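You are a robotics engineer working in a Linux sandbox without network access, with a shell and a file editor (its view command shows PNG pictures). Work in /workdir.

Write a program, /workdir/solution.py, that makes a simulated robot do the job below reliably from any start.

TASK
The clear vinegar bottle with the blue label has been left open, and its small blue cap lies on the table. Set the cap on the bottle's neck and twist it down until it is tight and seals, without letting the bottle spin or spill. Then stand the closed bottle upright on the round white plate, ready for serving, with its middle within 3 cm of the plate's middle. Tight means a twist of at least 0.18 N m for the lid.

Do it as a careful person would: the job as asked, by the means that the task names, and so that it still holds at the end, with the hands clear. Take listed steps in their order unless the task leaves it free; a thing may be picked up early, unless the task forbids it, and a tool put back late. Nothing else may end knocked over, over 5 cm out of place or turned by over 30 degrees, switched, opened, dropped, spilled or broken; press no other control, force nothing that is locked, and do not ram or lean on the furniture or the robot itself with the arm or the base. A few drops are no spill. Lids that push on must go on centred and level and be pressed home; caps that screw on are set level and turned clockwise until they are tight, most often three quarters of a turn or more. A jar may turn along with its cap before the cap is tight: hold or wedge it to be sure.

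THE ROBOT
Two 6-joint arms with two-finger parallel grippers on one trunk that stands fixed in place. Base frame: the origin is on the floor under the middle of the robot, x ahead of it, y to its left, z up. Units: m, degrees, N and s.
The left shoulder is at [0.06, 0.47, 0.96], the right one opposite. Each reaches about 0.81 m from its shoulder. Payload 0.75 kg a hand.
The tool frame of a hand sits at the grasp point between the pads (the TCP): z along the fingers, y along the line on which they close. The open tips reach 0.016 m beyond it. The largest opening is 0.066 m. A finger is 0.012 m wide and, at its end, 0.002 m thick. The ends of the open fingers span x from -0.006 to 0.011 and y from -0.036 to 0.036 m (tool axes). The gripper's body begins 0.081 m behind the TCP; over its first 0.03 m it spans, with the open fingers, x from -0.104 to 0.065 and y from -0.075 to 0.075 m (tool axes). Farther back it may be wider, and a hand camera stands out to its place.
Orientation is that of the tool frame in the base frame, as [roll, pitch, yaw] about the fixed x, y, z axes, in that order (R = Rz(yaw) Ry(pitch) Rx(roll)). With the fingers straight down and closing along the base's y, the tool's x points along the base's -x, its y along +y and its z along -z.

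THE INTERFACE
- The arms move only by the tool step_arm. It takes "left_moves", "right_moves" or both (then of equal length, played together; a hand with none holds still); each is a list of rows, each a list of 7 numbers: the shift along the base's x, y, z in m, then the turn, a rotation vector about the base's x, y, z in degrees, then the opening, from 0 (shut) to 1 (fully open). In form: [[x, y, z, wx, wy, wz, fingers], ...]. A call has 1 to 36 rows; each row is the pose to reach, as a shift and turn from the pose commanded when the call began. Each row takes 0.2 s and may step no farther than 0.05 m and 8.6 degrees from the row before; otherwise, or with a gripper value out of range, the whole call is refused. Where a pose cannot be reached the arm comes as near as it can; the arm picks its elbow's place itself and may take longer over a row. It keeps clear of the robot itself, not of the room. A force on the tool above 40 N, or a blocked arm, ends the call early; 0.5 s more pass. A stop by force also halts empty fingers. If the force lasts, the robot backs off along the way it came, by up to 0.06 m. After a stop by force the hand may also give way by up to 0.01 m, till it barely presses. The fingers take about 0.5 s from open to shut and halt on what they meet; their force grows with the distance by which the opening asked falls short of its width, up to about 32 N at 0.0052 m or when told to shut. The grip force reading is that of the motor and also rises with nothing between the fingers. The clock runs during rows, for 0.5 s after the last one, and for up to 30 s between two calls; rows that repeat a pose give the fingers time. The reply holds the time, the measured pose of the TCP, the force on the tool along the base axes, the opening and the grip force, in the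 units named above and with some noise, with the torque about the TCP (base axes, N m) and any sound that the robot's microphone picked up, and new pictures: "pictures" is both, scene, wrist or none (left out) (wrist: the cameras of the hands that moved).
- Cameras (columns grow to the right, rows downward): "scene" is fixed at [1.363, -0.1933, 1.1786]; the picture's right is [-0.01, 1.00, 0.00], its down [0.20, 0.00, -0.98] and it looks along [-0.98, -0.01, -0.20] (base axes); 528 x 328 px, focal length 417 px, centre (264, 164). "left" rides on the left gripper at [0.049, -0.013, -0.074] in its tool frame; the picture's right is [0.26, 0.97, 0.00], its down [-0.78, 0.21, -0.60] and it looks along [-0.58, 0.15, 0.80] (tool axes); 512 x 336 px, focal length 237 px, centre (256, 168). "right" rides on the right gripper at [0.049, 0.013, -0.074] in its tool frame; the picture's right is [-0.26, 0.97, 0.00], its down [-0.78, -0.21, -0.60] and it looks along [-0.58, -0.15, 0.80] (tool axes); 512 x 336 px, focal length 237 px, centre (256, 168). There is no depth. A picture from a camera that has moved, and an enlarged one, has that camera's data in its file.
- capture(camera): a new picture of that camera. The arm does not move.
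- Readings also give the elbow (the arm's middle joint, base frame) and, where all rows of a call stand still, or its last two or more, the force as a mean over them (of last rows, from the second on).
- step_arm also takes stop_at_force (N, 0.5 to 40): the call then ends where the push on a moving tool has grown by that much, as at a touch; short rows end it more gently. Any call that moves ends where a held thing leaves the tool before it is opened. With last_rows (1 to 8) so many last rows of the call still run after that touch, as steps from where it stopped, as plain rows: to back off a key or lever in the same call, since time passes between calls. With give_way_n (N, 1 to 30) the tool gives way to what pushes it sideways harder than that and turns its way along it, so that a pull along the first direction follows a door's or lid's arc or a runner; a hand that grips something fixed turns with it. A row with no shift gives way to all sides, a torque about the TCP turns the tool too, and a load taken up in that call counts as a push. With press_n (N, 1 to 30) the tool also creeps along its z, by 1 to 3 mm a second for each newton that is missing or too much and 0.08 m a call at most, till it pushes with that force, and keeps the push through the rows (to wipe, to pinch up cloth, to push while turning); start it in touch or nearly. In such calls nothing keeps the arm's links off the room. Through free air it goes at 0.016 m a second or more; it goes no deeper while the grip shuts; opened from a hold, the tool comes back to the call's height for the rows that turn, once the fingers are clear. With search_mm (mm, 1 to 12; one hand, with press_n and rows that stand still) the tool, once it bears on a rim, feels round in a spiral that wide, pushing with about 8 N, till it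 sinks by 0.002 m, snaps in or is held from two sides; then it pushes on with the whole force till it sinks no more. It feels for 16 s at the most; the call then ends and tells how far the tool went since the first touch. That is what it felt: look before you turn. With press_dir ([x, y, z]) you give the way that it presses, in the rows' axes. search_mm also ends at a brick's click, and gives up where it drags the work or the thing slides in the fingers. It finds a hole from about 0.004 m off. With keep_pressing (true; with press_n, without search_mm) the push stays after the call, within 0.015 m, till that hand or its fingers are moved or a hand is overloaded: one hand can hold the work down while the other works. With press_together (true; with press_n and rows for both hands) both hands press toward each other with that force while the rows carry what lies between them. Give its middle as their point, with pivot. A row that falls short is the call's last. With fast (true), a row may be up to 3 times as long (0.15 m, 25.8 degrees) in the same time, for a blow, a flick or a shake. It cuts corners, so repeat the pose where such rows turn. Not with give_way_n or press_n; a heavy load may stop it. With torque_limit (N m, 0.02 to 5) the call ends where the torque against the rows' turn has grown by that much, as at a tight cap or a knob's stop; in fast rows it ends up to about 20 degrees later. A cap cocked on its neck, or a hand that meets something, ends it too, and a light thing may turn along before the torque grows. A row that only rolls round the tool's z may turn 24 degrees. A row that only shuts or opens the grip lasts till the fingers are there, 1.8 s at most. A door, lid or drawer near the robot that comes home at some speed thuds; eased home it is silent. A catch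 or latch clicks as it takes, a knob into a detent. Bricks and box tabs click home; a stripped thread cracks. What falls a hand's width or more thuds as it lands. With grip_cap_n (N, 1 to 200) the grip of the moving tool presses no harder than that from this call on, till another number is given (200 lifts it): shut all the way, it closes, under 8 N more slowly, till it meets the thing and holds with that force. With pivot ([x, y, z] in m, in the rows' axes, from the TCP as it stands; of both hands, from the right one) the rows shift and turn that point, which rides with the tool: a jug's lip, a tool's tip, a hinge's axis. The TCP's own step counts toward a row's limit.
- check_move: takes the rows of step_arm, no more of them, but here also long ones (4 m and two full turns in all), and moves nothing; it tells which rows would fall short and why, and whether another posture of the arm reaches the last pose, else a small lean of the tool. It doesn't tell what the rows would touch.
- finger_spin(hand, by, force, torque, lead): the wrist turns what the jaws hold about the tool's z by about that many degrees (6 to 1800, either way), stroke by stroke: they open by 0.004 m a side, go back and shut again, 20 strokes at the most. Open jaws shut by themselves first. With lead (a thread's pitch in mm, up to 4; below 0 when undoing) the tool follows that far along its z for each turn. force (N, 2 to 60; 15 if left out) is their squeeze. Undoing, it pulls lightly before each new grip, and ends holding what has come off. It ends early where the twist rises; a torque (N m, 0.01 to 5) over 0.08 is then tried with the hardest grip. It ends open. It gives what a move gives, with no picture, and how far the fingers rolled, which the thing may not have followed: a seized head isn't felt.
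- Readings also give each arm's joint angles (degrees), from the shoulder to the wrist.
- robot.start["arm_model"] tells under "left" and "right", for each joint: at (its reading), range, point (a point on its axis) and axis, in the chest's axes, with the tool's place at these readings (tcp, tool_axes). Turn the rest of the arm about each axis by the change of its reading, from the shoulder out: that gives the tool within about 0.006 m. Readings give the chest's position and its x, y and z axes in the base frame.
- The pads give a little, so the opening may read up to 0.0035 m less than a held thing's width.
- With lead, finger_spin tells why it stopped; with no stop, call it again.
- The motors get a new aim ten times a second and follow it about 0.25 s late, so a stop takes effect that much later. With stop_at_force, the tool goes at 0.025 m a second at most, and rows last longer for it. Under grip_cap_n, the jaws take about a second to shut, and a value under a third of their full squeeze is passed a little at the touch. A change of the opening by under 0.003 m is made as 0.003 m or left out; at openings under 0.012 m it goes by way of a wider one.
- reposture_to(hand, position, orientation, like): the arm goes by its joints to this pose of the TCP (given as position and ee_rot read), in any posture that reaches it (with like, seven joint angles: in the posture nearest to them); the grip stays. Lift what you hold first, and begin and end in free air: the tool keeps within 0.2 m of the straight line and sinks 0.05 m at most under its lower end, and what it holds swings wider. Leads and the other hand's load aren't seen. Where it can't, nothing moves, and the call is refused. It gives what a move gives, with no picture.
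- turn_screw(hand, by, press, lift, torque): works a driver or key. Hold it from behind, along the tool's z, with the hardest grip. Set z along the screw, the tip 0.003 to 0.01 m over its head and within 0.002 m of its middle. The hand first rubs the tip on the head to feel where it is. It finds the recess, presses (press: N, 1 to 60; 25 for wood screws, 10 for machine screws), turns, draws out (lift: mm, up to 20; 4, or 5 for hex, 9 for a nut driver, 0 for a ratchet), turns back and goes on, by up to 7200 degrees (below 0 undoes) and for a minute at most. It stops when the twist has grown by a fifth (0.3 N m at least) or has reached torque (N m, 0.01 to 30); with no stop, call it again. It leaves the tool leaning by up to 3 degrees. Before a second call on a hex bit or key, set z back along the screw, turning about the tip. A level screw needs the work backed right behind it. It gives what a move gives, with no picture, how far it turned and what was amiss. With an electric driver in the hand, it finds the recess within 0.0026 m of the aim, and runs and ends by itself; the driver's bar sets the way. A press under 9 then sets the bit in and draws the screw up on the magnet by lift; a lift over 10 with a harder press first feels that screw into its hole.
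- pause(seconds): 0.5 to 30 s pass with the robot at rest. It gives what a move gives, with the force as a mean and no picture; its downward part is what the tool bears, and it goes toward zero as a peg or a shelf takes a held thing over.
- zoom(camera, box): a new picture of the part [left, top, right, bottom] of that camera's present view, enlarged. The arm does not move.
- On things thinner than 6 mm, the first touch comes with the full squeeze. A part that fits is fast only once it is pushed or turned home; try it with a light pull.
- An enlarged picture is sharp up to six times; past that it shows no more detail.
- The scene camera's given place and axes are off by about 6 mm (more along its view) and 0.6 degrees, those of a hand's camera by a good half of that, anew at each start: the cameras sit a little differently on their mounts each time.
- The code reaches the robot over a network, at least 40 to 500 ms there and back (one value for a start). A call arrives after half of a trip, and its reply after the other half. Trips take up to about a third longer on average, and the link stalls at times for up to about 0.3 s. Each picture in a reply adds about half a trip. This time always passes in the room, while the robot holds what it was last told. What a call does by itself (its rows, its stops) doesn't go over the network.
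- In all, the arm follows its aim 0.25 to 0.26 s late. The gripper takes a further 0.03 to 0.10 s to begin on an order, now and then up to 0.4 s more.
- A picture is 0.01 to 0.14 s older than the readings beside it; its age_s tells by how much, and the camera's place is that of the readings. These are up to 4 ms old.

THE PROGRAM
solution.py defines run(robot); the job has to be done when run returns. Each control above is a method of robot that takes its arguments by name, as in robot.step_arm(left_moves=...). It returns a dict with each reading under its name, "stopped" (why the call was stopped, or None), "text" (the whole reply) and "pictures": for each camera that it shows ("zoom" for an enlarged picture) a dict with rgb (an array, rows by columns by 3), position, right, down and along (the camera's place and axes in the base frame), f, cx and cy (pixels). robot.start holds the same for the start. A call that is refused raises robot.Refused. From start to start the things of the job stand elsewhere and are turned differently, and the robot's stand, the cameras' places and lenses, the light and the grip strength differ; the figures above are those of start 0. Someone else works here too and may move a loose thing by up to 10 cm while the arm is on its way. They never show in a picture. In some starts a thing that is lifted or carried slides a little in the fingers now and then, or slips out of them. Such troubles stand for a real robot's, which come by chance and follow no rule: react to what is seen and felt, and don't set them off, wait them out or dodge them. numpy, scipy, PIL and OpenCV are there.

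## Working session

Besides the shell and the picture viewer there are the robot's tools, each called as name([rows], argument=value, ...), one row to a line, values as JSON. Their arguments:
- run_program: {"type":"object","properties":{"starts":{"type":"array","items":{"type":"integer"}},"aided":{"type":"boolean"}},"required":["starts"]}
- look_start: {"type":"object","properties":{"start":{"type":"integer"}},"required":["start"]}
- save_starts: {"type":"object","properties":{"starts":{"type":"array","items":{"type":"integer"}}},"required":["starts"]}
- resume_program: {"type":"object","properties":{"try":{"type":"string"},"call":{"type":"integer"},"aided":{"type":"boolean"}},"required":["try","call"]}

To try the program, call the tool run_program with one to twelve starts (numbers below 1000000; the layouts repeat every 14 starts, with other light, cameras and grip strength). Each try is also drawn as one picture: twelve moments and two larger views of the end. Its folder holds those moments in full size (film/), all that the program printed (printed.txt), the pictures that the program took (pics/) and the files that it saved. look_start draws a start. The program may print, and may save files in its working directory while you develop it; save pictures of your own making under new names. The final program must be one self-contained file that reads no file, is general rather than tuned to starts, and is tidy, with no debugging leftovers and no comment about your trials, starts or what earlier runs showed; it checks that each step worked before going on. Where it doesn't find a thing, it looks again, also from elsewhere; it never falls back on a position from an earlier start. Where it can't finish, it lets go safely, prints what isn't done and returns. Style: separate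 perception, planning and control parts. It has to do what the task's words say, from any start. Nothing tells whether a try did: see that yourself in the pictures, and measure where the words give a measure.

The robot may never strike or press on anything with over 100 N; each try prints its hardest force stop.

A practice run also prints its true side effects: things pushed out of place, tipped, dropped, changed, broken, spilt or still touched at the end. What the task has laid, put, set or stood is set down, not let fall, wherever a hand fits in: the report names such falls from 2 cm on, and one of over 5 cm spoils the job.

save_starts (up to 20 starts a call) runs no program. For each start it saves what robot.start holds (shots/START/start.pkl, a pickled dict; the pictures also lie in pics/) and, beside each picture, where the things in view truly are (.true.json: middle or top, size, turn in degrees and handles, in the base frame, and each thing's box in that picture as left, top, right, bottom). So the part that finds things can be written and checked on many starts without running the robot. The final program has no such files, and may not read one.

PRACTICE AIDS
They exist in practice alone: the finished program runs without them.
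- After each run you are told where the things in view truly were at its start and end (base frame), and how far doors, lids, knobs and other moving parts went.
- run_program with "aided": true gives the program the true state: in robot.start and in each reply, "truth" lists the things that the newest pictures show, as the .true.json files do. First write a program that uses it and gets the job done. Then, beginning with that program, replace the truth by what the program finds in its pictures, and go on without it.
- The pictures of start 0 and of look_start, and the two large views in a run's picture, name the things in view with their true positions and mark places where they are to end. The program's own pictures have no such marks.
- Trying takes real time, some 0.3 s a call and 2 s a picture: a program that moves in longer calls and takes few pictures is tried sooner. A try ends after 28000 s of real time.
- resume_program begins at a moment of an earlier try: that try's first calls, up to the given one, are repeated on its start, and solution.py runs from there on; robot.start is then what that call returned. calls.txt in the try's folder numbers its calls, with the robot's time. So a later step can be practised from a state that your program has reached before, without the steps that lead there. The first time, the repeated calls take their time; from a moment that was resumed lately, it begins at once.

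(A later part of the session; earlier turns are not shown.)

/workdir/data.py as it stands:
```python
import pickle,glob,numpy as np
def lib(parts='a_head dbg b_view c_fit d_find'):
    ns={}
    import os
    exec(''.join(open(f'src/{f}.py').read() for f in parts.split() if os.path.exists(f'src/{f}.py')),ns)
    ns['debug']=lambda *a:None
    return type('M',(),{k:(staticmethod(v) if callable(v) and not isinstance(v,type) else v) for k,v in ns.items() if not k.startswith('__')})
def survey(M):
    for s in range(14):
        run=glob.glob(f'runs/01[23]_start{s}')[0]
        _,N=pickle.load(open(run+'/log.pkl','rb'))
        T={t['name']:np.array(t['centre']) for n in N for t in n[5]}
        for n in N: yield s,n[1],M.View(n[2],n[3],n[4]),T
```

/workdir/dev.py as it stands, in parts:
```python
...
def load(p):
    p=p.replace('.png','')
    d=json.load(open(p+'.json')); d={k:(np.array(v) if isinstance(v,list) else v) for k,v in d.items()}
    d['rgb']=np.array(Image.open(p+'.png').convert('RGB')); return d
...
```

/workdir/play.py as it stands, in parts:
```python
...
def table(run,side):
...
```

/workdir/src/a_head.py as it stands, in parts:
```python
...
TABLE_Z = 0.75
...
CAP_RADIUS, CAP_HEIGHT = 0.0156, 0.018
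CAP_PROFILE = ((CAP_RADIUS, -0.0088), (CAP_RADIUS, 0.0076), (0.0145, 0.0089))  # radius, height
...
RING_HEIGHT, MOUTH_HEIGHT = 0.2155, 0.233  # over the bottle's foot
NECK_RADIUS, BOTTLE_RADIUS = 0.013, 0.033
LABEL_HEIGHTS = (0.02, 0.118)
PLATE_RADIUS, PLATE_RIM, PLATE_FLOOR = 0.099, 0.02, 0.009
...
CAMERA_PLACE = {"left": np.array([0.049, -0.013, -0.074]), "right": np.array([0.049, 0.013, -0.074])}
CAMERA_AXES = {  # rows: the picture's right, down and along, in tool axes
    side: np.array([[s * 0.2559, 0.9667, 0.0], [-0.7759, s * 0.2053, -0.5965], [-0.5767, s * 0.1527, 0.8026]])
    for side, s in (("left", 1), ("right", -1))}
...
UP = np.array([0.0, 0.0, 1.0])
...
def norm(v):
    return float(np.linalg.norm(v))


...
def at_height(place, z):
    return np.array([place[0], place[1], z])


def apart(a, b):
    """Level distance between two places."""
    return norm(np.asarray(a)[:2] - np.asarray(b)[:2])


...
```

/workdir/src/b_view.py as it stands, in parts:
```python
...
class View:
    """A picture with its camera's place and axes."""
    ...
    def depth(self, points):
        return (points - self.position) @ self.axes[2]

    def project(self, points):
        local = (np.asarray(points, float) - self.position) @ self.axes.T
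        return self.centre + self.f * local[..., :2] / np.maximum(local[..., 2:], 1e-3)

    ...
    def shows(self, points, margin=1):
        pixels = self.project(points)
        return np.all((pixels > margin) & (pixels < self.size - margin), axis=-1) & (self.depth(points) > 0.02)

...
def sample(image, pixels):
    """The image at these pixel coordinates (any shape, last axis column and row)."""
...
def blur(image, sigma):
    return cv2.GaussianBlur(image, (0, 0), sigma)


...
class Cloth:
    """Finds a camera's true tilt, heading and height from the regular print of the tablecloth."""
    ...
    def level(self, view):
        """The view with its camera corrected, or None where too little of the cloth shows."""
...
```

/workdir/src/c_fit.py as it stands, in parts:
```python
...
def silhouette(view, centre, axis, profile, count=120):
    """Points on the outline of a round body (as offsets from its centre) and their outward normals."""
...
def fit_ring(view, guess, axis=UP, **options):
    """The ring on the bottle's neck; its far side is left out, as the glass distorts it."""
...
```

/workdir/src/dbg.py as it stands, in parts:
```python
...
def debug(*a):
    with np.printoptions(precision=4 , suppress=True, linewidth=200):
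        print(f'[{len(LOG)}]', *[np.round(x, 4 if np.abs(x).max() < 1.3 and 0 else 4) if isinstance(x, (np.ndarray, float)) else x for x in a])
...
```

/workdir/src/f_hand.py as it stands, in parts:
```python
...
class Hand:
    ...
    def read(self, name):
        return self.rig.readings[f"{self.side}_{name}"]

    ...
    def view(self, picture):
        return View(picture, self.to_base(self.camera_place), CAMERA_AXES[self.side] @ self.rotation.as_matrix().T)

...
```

View /workdir/view/a.png

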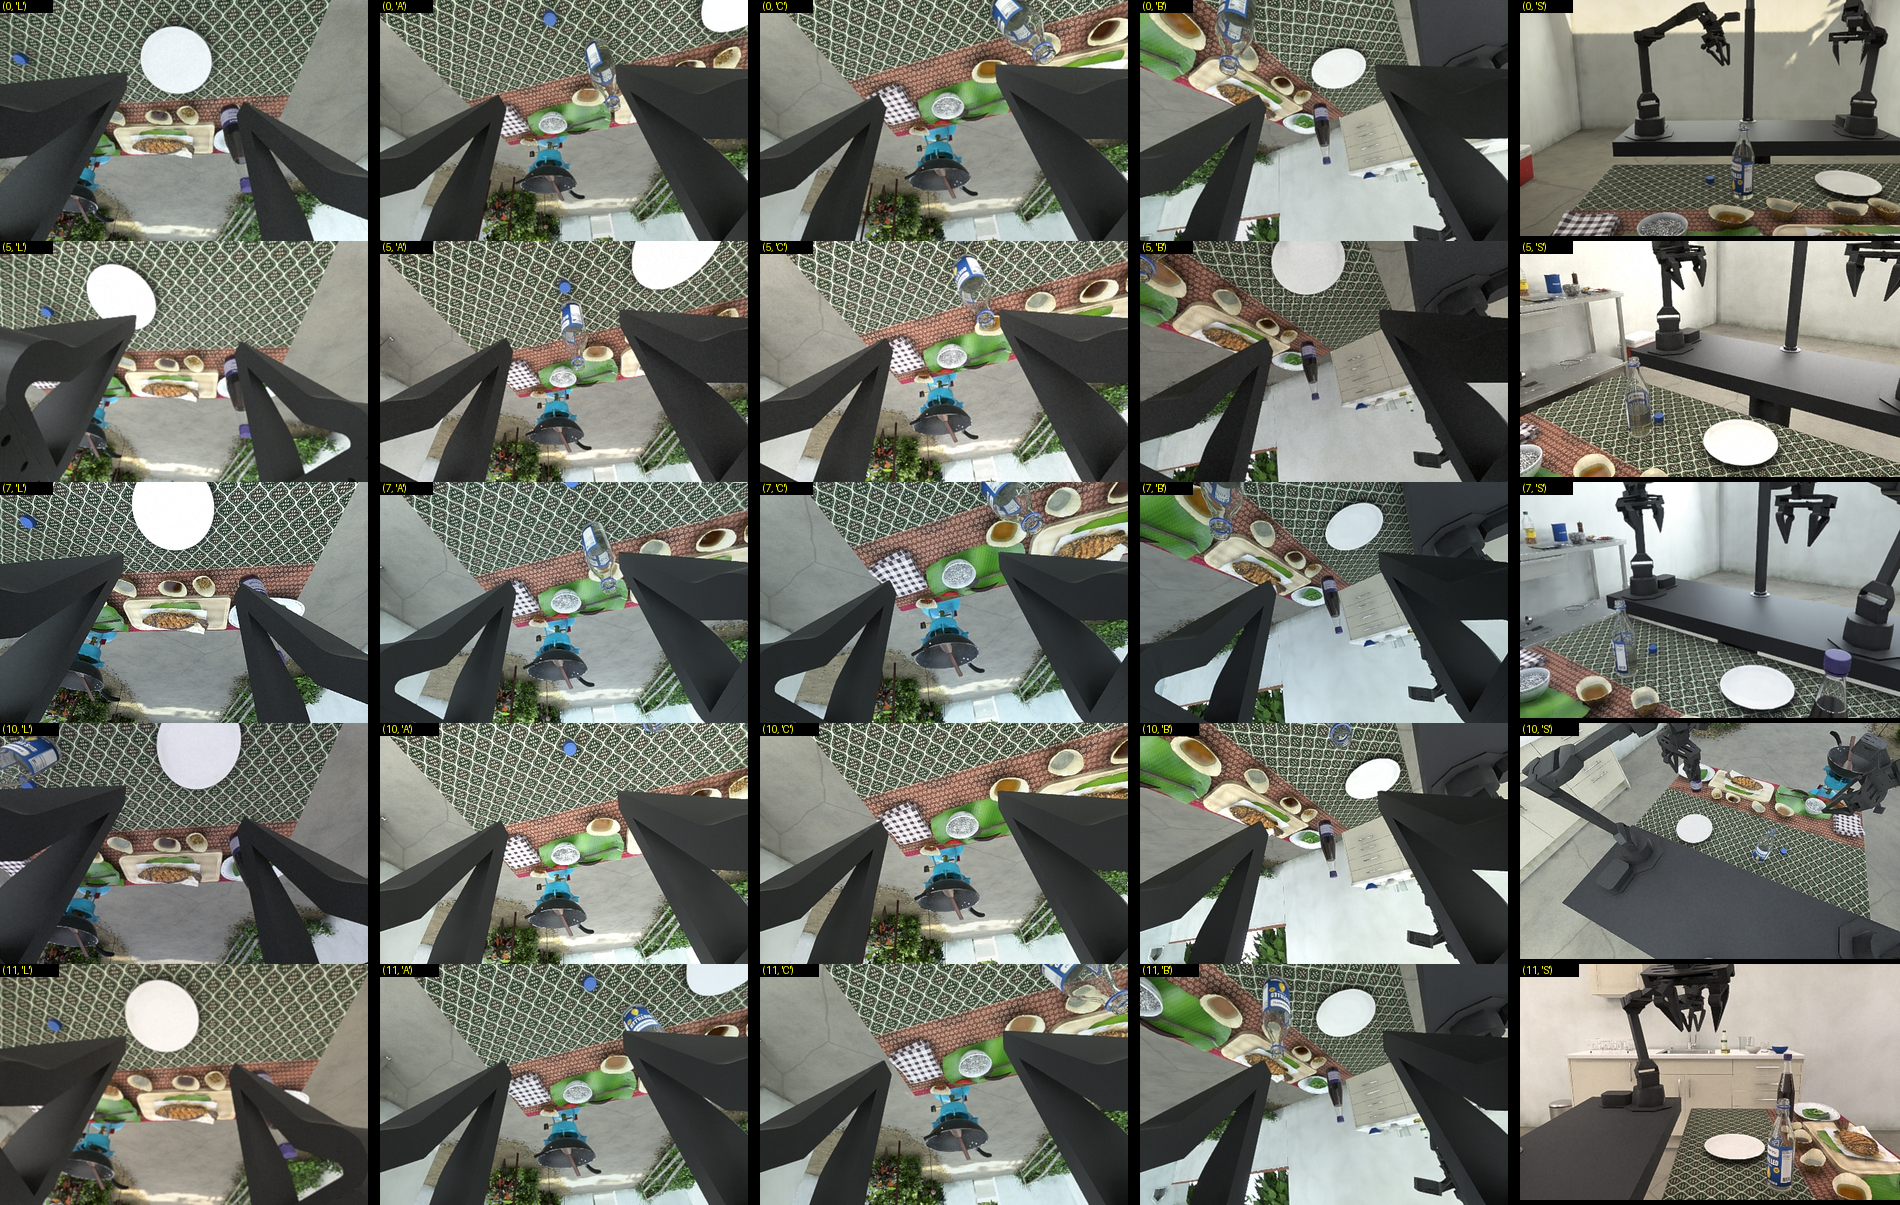

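```bash
cd /workdir; cat > src/d_find.py <<'EOF'
def table_places(view, step, z):
    """A grid of places over the working part of the table, as far as the view shows them."""
    x, y = np.meshgrid(np.arange(0.18, 0.66, step), np.arange(-0.48, 0.48, step))
    places = np.stack([x.ravel(), y.ravel(), np.full(x.size, z)], axis=1)
    return places[view.shows(places)]


def sample_around(image, view, places, radius, angles, rise=0.0):
    """The image on a level circle round each place; angle 0 faces the camera."""
    toward = view.position - places
    angles = np.arctan2(toward[:, 1], toward[:, 0])[:, None] + np.radians(angles)
    spokes = np.stack([radius * np.cos(angles), radius * np.sin(angles), np.full_like(angles, rise)], axis=-1)
    return sample(image, view.project(places[:, None] + spokes))


def best_places(view, places, scores, least, count=3):
    """The places with the highest scores that lie apart in the picture."""
    found, pixels = [], view.project(places)
    while len(found) < count and len(scores) and scores.max() > least:
        best = scores.argmax()
        found.append(places[best])
        debug('   cand', places[best], scores[best])
        far = np.linalg.norm(pixels - pixels[best], axis=1) > 0.02 * view.f / view.depth(places[best])
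        places, pixels, scores = places[far], pixels[far], scores[far]
    return found


def ring_candidates(view):
    """Places where a thin blue arc shows at the height of the bottle's ring."""
    blue = blur(view.blue(), 0.6)
    places = table_places(view, 0.002, TABLE_Z + RING_HEIGHT)
    places = places[sample_around(cv2.dilate(blue, np.ones((3, 3))), view, places, 0.015, [0])[:, 0] > 8]
    angles = np.linspace(-80, 80, 13)
    on, above, below = (sample_around(blue, view, places, radius, angles, rise)
                        for radius, rise in ((0.0151, 0.0), (0.0115, 0.0035), (0.0185, -0.0035)))
    return best_places(view, places, np.clip(on - np.maximum(above, below), -15, 25).mean(axis=1), 5)


def cap_candidates(view):
    """Places where a blue spot of the cap's size shows on the table."""
    blue = blur(view.blue(), 0.8)
    places = table_places(view, 0.003, TABLE_Z + CAP_HEIGHT / 2)
    places = places[sample(blue, view.project(places)) > 15]
    angles = np.arange(0, 360, 30)
    inside = sample_around(blue, view, places, 0.011, angles)
    outside = sample_around(blue, view, places, 0.026, angles, -0.008 * np.cos(np.radians(angles)))
    return best_places(view, places, np.percentile(inside, 20, axis=1) - np.percentile(outside, 75, axis=1), 12)


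def find_plate(view):
    """The middle of the plate's floor, or None: a plain white disc of its size on the darker cloth."""
    white = np.log(cv2.morphologyEx(view.rgb.min(axis=2), cv2.MORPH_OPEN, np.ones((3, 3))) + 25)
    angles = np.arange(0, 360, 6)

    def rim(places, reach):
        inner, outer = (sample_around(white, view, places, PLATE_RADIUS + k * reach, angles) for k in (-1, 1))
        return np.clip(inner - outer, -0.2, 0.7) / 0.7

    places = table_places(view, 0.008, TABLE_Z + PLATE_RIM)
    places = places[sample_around(white, view, places, 0.05, angles[::5]).mean(axis=1) > np.log(110)]
    if not len(places):
        return None
    place = places[rim(places, 0.012).mean(axis=1).argmax()]
    ticks = np.arange(-0.012, 0.0121, 0.001)
    places = place + np.stack(np.meshgrid(ticks, ticks, [0.0]), axis=-1).reshape(-1, 3)
    scores = rim(places, 0.005).mean(axis=1)
    near_best = np.maximum(scores - 0.93 * scores.max(), 0) + 1e-9
    debug('   plate', near_best @ places / near_best.sum(), scores.max())
    if scores.max() < 0.42:
        return None
    return at_height(near_best @ places / near_best.sum(), TABLE_Z + PLATE_FLOOR)


EOF
sed -i 's/np.full_like(angles, rise)\]/rise + np.zeros_like(angles)]/' src/d_find.py
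cat > t3.py <<'EOF'
from data import *
import time,json
M=lib(); out=[]
M.find_plate.__globals__['debug']=lambda *a: out.append(a)
def views():
    yield from survey(M)
    cl=M.Cloth()
    for s in range(14,20):
        st=pickle.load(open(f'shots/{s}/start.pkl','rb')); T={}
        for c in ('scene','left','right'):
            for t in json.load(open(f'shots/{s}/pics/000_{c}.true.json'))['things']: T[t['name']]=np.array(t['centre'])
        v=M.View(st['pictures']['scene']); yield s,'S',cl.level(v) or v,T
t0=time.time()
for s,n,v,T in views():
    if n in 'C': continue
    line=f'{s:2d}{n}'
    for name,f,z in (('vinegar bottle',M.ring_candidates,.9655),('lid',M.cap_candidates,.759),('side plate',M.find_plate,.77)):
        out.clear(); f(v); t=M.at_height(T.get(name,[0,0]),z)
        line+=' |'+('v' if v.shows(t) else ' ')+(' '.join('%d:%s'%(M.apart(o[1],t)*1000,('%.2f' if z==.77 else '%d')%o[2]) for o in out)).ljust(21 if z!=.77 else 0)
    print(line)
print(time.time()-t0)
EOF
python3 t3.py
```

```text
 0L |v217:10 477:7          |v10:76                 |v3:0.99
 0A |v6:19 87:14 214:7      |v7:81 266:13           | 439:0.17
 0B |v4:24 83:15 44:6       |                       |v3:0.99
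 0S |v6:9                   |v12:38 226:23 124:22   |v2:0.95
 1L |v109:19 279:14 267:10  |v111:16                |v9:1.00
 1A |v5:25 380:12 44:6      |v7:84                  | 507:0.22
 1B |v4:22 209:11 202:8     | 362:12                |v3:0.93
 1S |v232:13 189:11 5:11    |v12:56 170:26 117:14   |v3:1.00
 2L |v113:11 168:9 187:8    |v13:78 12:12           |v6:0.93
 2A |v5:24 76:12 103:8      |v3:88 207:40           | 221:0.27
 2B |v4:21 83:14 214:5      |                       |v3:0.99
 2S |v171:20 5:16 198:14    |v3:76 200:37 318:15    |v9:0.78
 3L | 111:17 457:8 156:8    |v177:13 106:13         |v1:0.67
 3A |v7:11 383:9 42:7       |v9:98                  | 606:0.22
 3B |v4:24 238:12 234:10    |                       |v5:0.97
 3S |v177:14 216:14 8:10    |v12:58 124:24 173:18   |v4:1.00
 4L |v170:9                 |v9:65                  |v3:0.74
 4A |v75:14 104:11 253:10   |v0:80                  | 122:0.29
 4B |v1:24 116:13 74:12     |                       |v1:1.00
 4S |v12:21 146:20 178:10   |v16:70 69:27 156:17    |v8:0.93
 5L |v269:11 578:9          |v10:79                 |v1:0.82
 5A |v6:17 96:16 150:13     |v5:83 73:37 205:16     |v4:0.62
 5B | 8:14 28:5 398:5       |                       |v6:0.75
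 5S |v7:20 196:6            |v10:50                 |v4:1.00
 6L |v3:25 98:15 38:9       |v6:80                  |v1:1.00
 6A | 422:9                 |v8:84                  | 738:0.21
 6B |v4:23 309:6            |                       |v3:0.92
 6S |v267:12 281:10 218:10  |v8:54 187:23 131:21    |v3:0.99
 7L |v336:14 251:8 400:7    |v6:89 671:12           |v1:0.75
 7A |v6:20 82:12 118:6      | 5:30                  | 203:0.21
 7B |v4:24 92:9 29:6        |                       |v4:1.00
 7S |v17:18 203:15 254:11   |v24:60 148:28 146:12   |v11:1.00
 8L |v181:10 138:5          |v8:71                  |v5:0.98
 8A |v272:8 66:7            |v12:79                 |v15:0.71
 8B |v8:18 70:5 62:5        |                       |v8:1.00
 8S |v204:20 16:18          |v116:26 99:21 60:20    |v14:1.00
 9L |v165:10 169:6          |v6:79                  |v2:0.73
 9A |v94:14 138:11 53:8     |v6:91                  | 260:0.26
 9B |v5:17 101:13 147:5     | 456:22                |v4:0.96
 9S |v145:20 5:16 119:10    |v10:64 205:21 116:14   |v2:1.00
10L | 107:16 334:14 388:8   |v14:28 135:28 655:12   |v6:0.70
10A | 379:8 356:5           |v4:90                  | 551:0.14
10B |v1:15 25:5 339:5       |                       |v1:0.95
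10S |v1:7 82:5              |v3:67 147:14           |v2:0.98
11L |v108:10 203:9 111:7    |v8:74                  |v4:0.98
11A |v96:14 137:6 275:6     |v7:83 174:18           | 485:0.16
11B |v6:22 118:15 140:8     | 154:20 185:13         |v4:1.00
11S |v235:24 4:21 297:8     | 376:37 177:34 363:28  |v2:1.00
12L |v111:18 86:11 160:9    |v6:76 120:24 144:20    |v2:0.68
12A |v8:24 70:13 347:8      |v6:90 147:20           | 234:0.25
12B |v8:22 81:12 168:11     |                       |v6:0.69
12S |v226:22 1:16 280:13    |v3:68 174:30 351:26    |v3:0.93
13L |v96:9 99:8 207:8       |v7:70                  |v1:0.64
13A |v2:24 80:13 49:5       |v3:81 130:43           | 268:0.27
13B |v2:19 90:14 119:6      | 139:37                |v2:0.92
13S |v167:19 8:18 134:14    |v7:62 149:40 475:16    |v6:0.84
14S |v9:12                  |v10:54 197:25 137:25   |v9:1.00
15S |v375:21 313:10 410:10  |v22:49 153:21 273:19   |v9:1.00
16S |v275:24 7:19 373:9     | 426:32 203:29 497:22  |v13:0.73
17S |v179:21 8:15 273:10    |v12:65 232:19 203:19   |v5:0.88
18S |v21:13 369:8 521:7     |v25:30 230:15          |v10:1.00
19S |v12:11 146:5           |v17:52                 |v8:1.00
4.6570725440979
```

```bash
cd /workdir; python3 - <<'EOF'
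s=open('src/d_find.py').read()
old=s[s.index('def ring_candidates'):s.index('def cap_candidates')]
new='''def ring_candidates(view):
    """Places where a short, thin blue arc shows at the ring's height, best with the label below it."""
    blue = blur(view.blue(), 0.6)
    places = table_places(view, 0.002, TABLE_Z + RING_HEIGHT)
    places = places[sample_around(cv2.dilate(blue, np.ones((3, 3))), view, places, 0.015, [0])[:, 0] > 8]
    angles = np.linspace(-80, 80, 13)
    on, above, below = (sample_around(blue, view, places, radius, angles, rise)
                        for radius, rise in ((0.0151, 0.0), (0.0115, 0.0035), (0.0185, -0.0035)))
    arc = np.clip(on - np.maximum(above, below), -15, 25).mean(axis=1)
    beside = sample_around(blue, view, places, 0.024, np.repeat([-90, 90], 5), np.tile(np.linspace(-0.012, 0.012, 5), 2))
    label = sample_around(blue, view, places, BOTTLE_RADIUS, np.repeat(angles[::2], 6),
                          np.tile(np.linspace(*LABEL_HEIGHTS, 6) - RING_HEIGHT, 7))
    scores = arc * (1 + 2 * (label > 20).mean(axis=1) - (beside > 15).mean(axis=1))
    return best_places(view, places, scores, 5)


'''
s=s.replace(old,new)
open('src/d_find.py','w').write(s)
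EOF
python3 t3.py | cut -c1-27 | paste - - - - 
```

```text
 0L |v217:10 477:7         	 0A |v6:28 87:14 126:6     	 0B |v4:30 83:21 43:8      	 0S |v6:11                 
 1L |v109:19 279:14 268:8  	 1A |v5:25 380:6 44:6      	 1B |v4:23 209:11 202:8    	 1S |v7:19 232:13 238:13   
 2L |v113:11 168:9 383:8   	 2A |v5:39 76:10 103:8     	 2B |v4:32 83:17 215:5     	 2S |v5:25 171:18 198:13   
 3L | 111:15 7:10 72:8     	 3A |v7:10 24:7 42:5       	 3B |v4:28 234:10 238:10   	 3S |v8:15 216:14 176:11   
 4L |v170:9                	 4A |v75:15 104:12 32:7    	 4B |v1:38 74:17 115:14    	 4S |v12:32 144:18 178:9   
 5L |v269:11 578:9         	 5A |v8:25 96:20 126:8     	 5B | 8:11 398:5           	 5S |v7:20 195:5           
 6L |v3:35 98:14 38:13     	 6A | 423:5                	 6B |v4:25 309:6           	 6S |v3:13 268:11 281:10   
 7L |v336:14 251:8 400:7   	 7A |v6:34 82:12 118:9     	 7B |v4:26 92:10 29:6      	 7S |v17:24 203:15 254:11  
 8L |v181:10               	 8A |v66:7 272:5           	 8B |v8:18 70:5 62:5       	 8S |v17:30 204:18         
 9L |v165:10 169:6         	 9A |v94:14 138:11 53:8    	 9B |v5:22 101:13 147:5    	 9S |v5:25 145:20 119:10   
10L | 334:14 107:12 388:7  	10A | 380:5                	10B |v1:23 25:8 339:5      	10S |v1:12 82:5            
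11L |v108:10 203:9         	11A |v96:14 137:7          	11B |v6:35 118:15 140:5    	11S |v5:34 235:24 297:8    
12L |v111:18 86:12 160:9   	12A |v8:45 69:13 68:5      	12B |v8:35 80:16 168:11    	12S |v227:28 1:26 268:16   
13L |v96:9 99:8 207:8      	13A |v2:36 80:15 49:7      	13B |v2:27 90:14 119:6     	13S |v8:30 166:20 133:13   
14S |v7:17                 	15S |v375:21 16:11 410:10  	16S |v7:30 275:24 373:8    	17S |v7:25 179:21 273:10   
18S |v21:15 369:8 521:7    	19S |v12:12 146:5          	4.722113132476807	
```

```bash
cd /workdir; cat >> src/c_fit.py <<'EOF'
def cap_lift(view, ring):
    """How far the cap's middle is above the ring's, or None where no cap shows on the neck."""
    blue = blur(view.blue(), 1.0)
    reach = max(1.0, 0.0005 * view.f / view.depth(ring))
    lifts, scores = np.arange(0.011, 0.032, 0.0002), []
    for lift in lifts:
        centre = ring + lift * UP
        offsets, normals = silhouette(view, centre, UP, CAP_PROFILE)
        pixels = view.project(centre + offsets)
        steps = sample(blue, pixels - reach * normals) - sample(blue, pixels + reach * normals)
        scores.append(np.clip(steps, -20, 40).mean())
    debug('   lift', lifts[np.argmax(scores)], max(scores))
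    return float(lifts[np.argmax(scores)]) if max(scores) > 9 else None


EOF
cat > t4.py <<'EOF'
from data import *
M=lib(); M.cap_lift.__globals__['debug']=print
from scipy.spatial.transform import Rotation as R
for run,s,calls in (('007_start3',3,(62,67,72,75,80,85)),('007_start6',6,(65,70,75,78,83,88))):
    L,N=pickle.load(open(f'runs/{run}/log.pkl','rb'))
    for c in calls:
        p=L[c-1][2]['pictures']['zoom']; v=M.View(p)
        T={t['name']:t for t in L[c-2][2]['truth']}
        pos=v.position; tool=R.from_matrix(v.axes.T@M.CAMERA_AXES['left'])
        g=pos+tool.apply(np.array([0.0155,0,0.003])-M.CAMERA_PLACE['left'])
        f=M.fit_ring(v,g,search=0.01); print(c,'true %.1f'%(T['lid']['centre'][2]*1000-966),round(f.support,2),end=' ')
        M.cap_lift(v,f.centre)
EOF
python3 t4.py
```

```text
62 true 38.0 0.47    lift 0.026000000000000037 3.6327221
67 true 32.0 0.43    lift 0.03120000000000005 8.315197
72 true 28.0 0.47    lift 0.028200000000000044 16.85486
75 true 26.0 0.48    lift 0.02620000000000004 25.71455
80 true 15.0 0.58    lift 0.01480000000000001 26.910824
85 true 14.0 0.58    lift 0.013400000000000006 33.176083
65 true 37.0 0.66    lift 0.03140000000000005 7.255645
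70 true 27.0 0.63    lift 0.02620000000000004 8.973001
75 true 28.0 0.65    lift 0.02920000000000005 13.591226
78 true 26.0 0.64    lift 0.026800000000000043 22.550297
83 true 15.0 0.62    lift 0.01480000000000001 21.349365
88 true 13.0 0.62    lift 0.012800000000000004 27.657202
```

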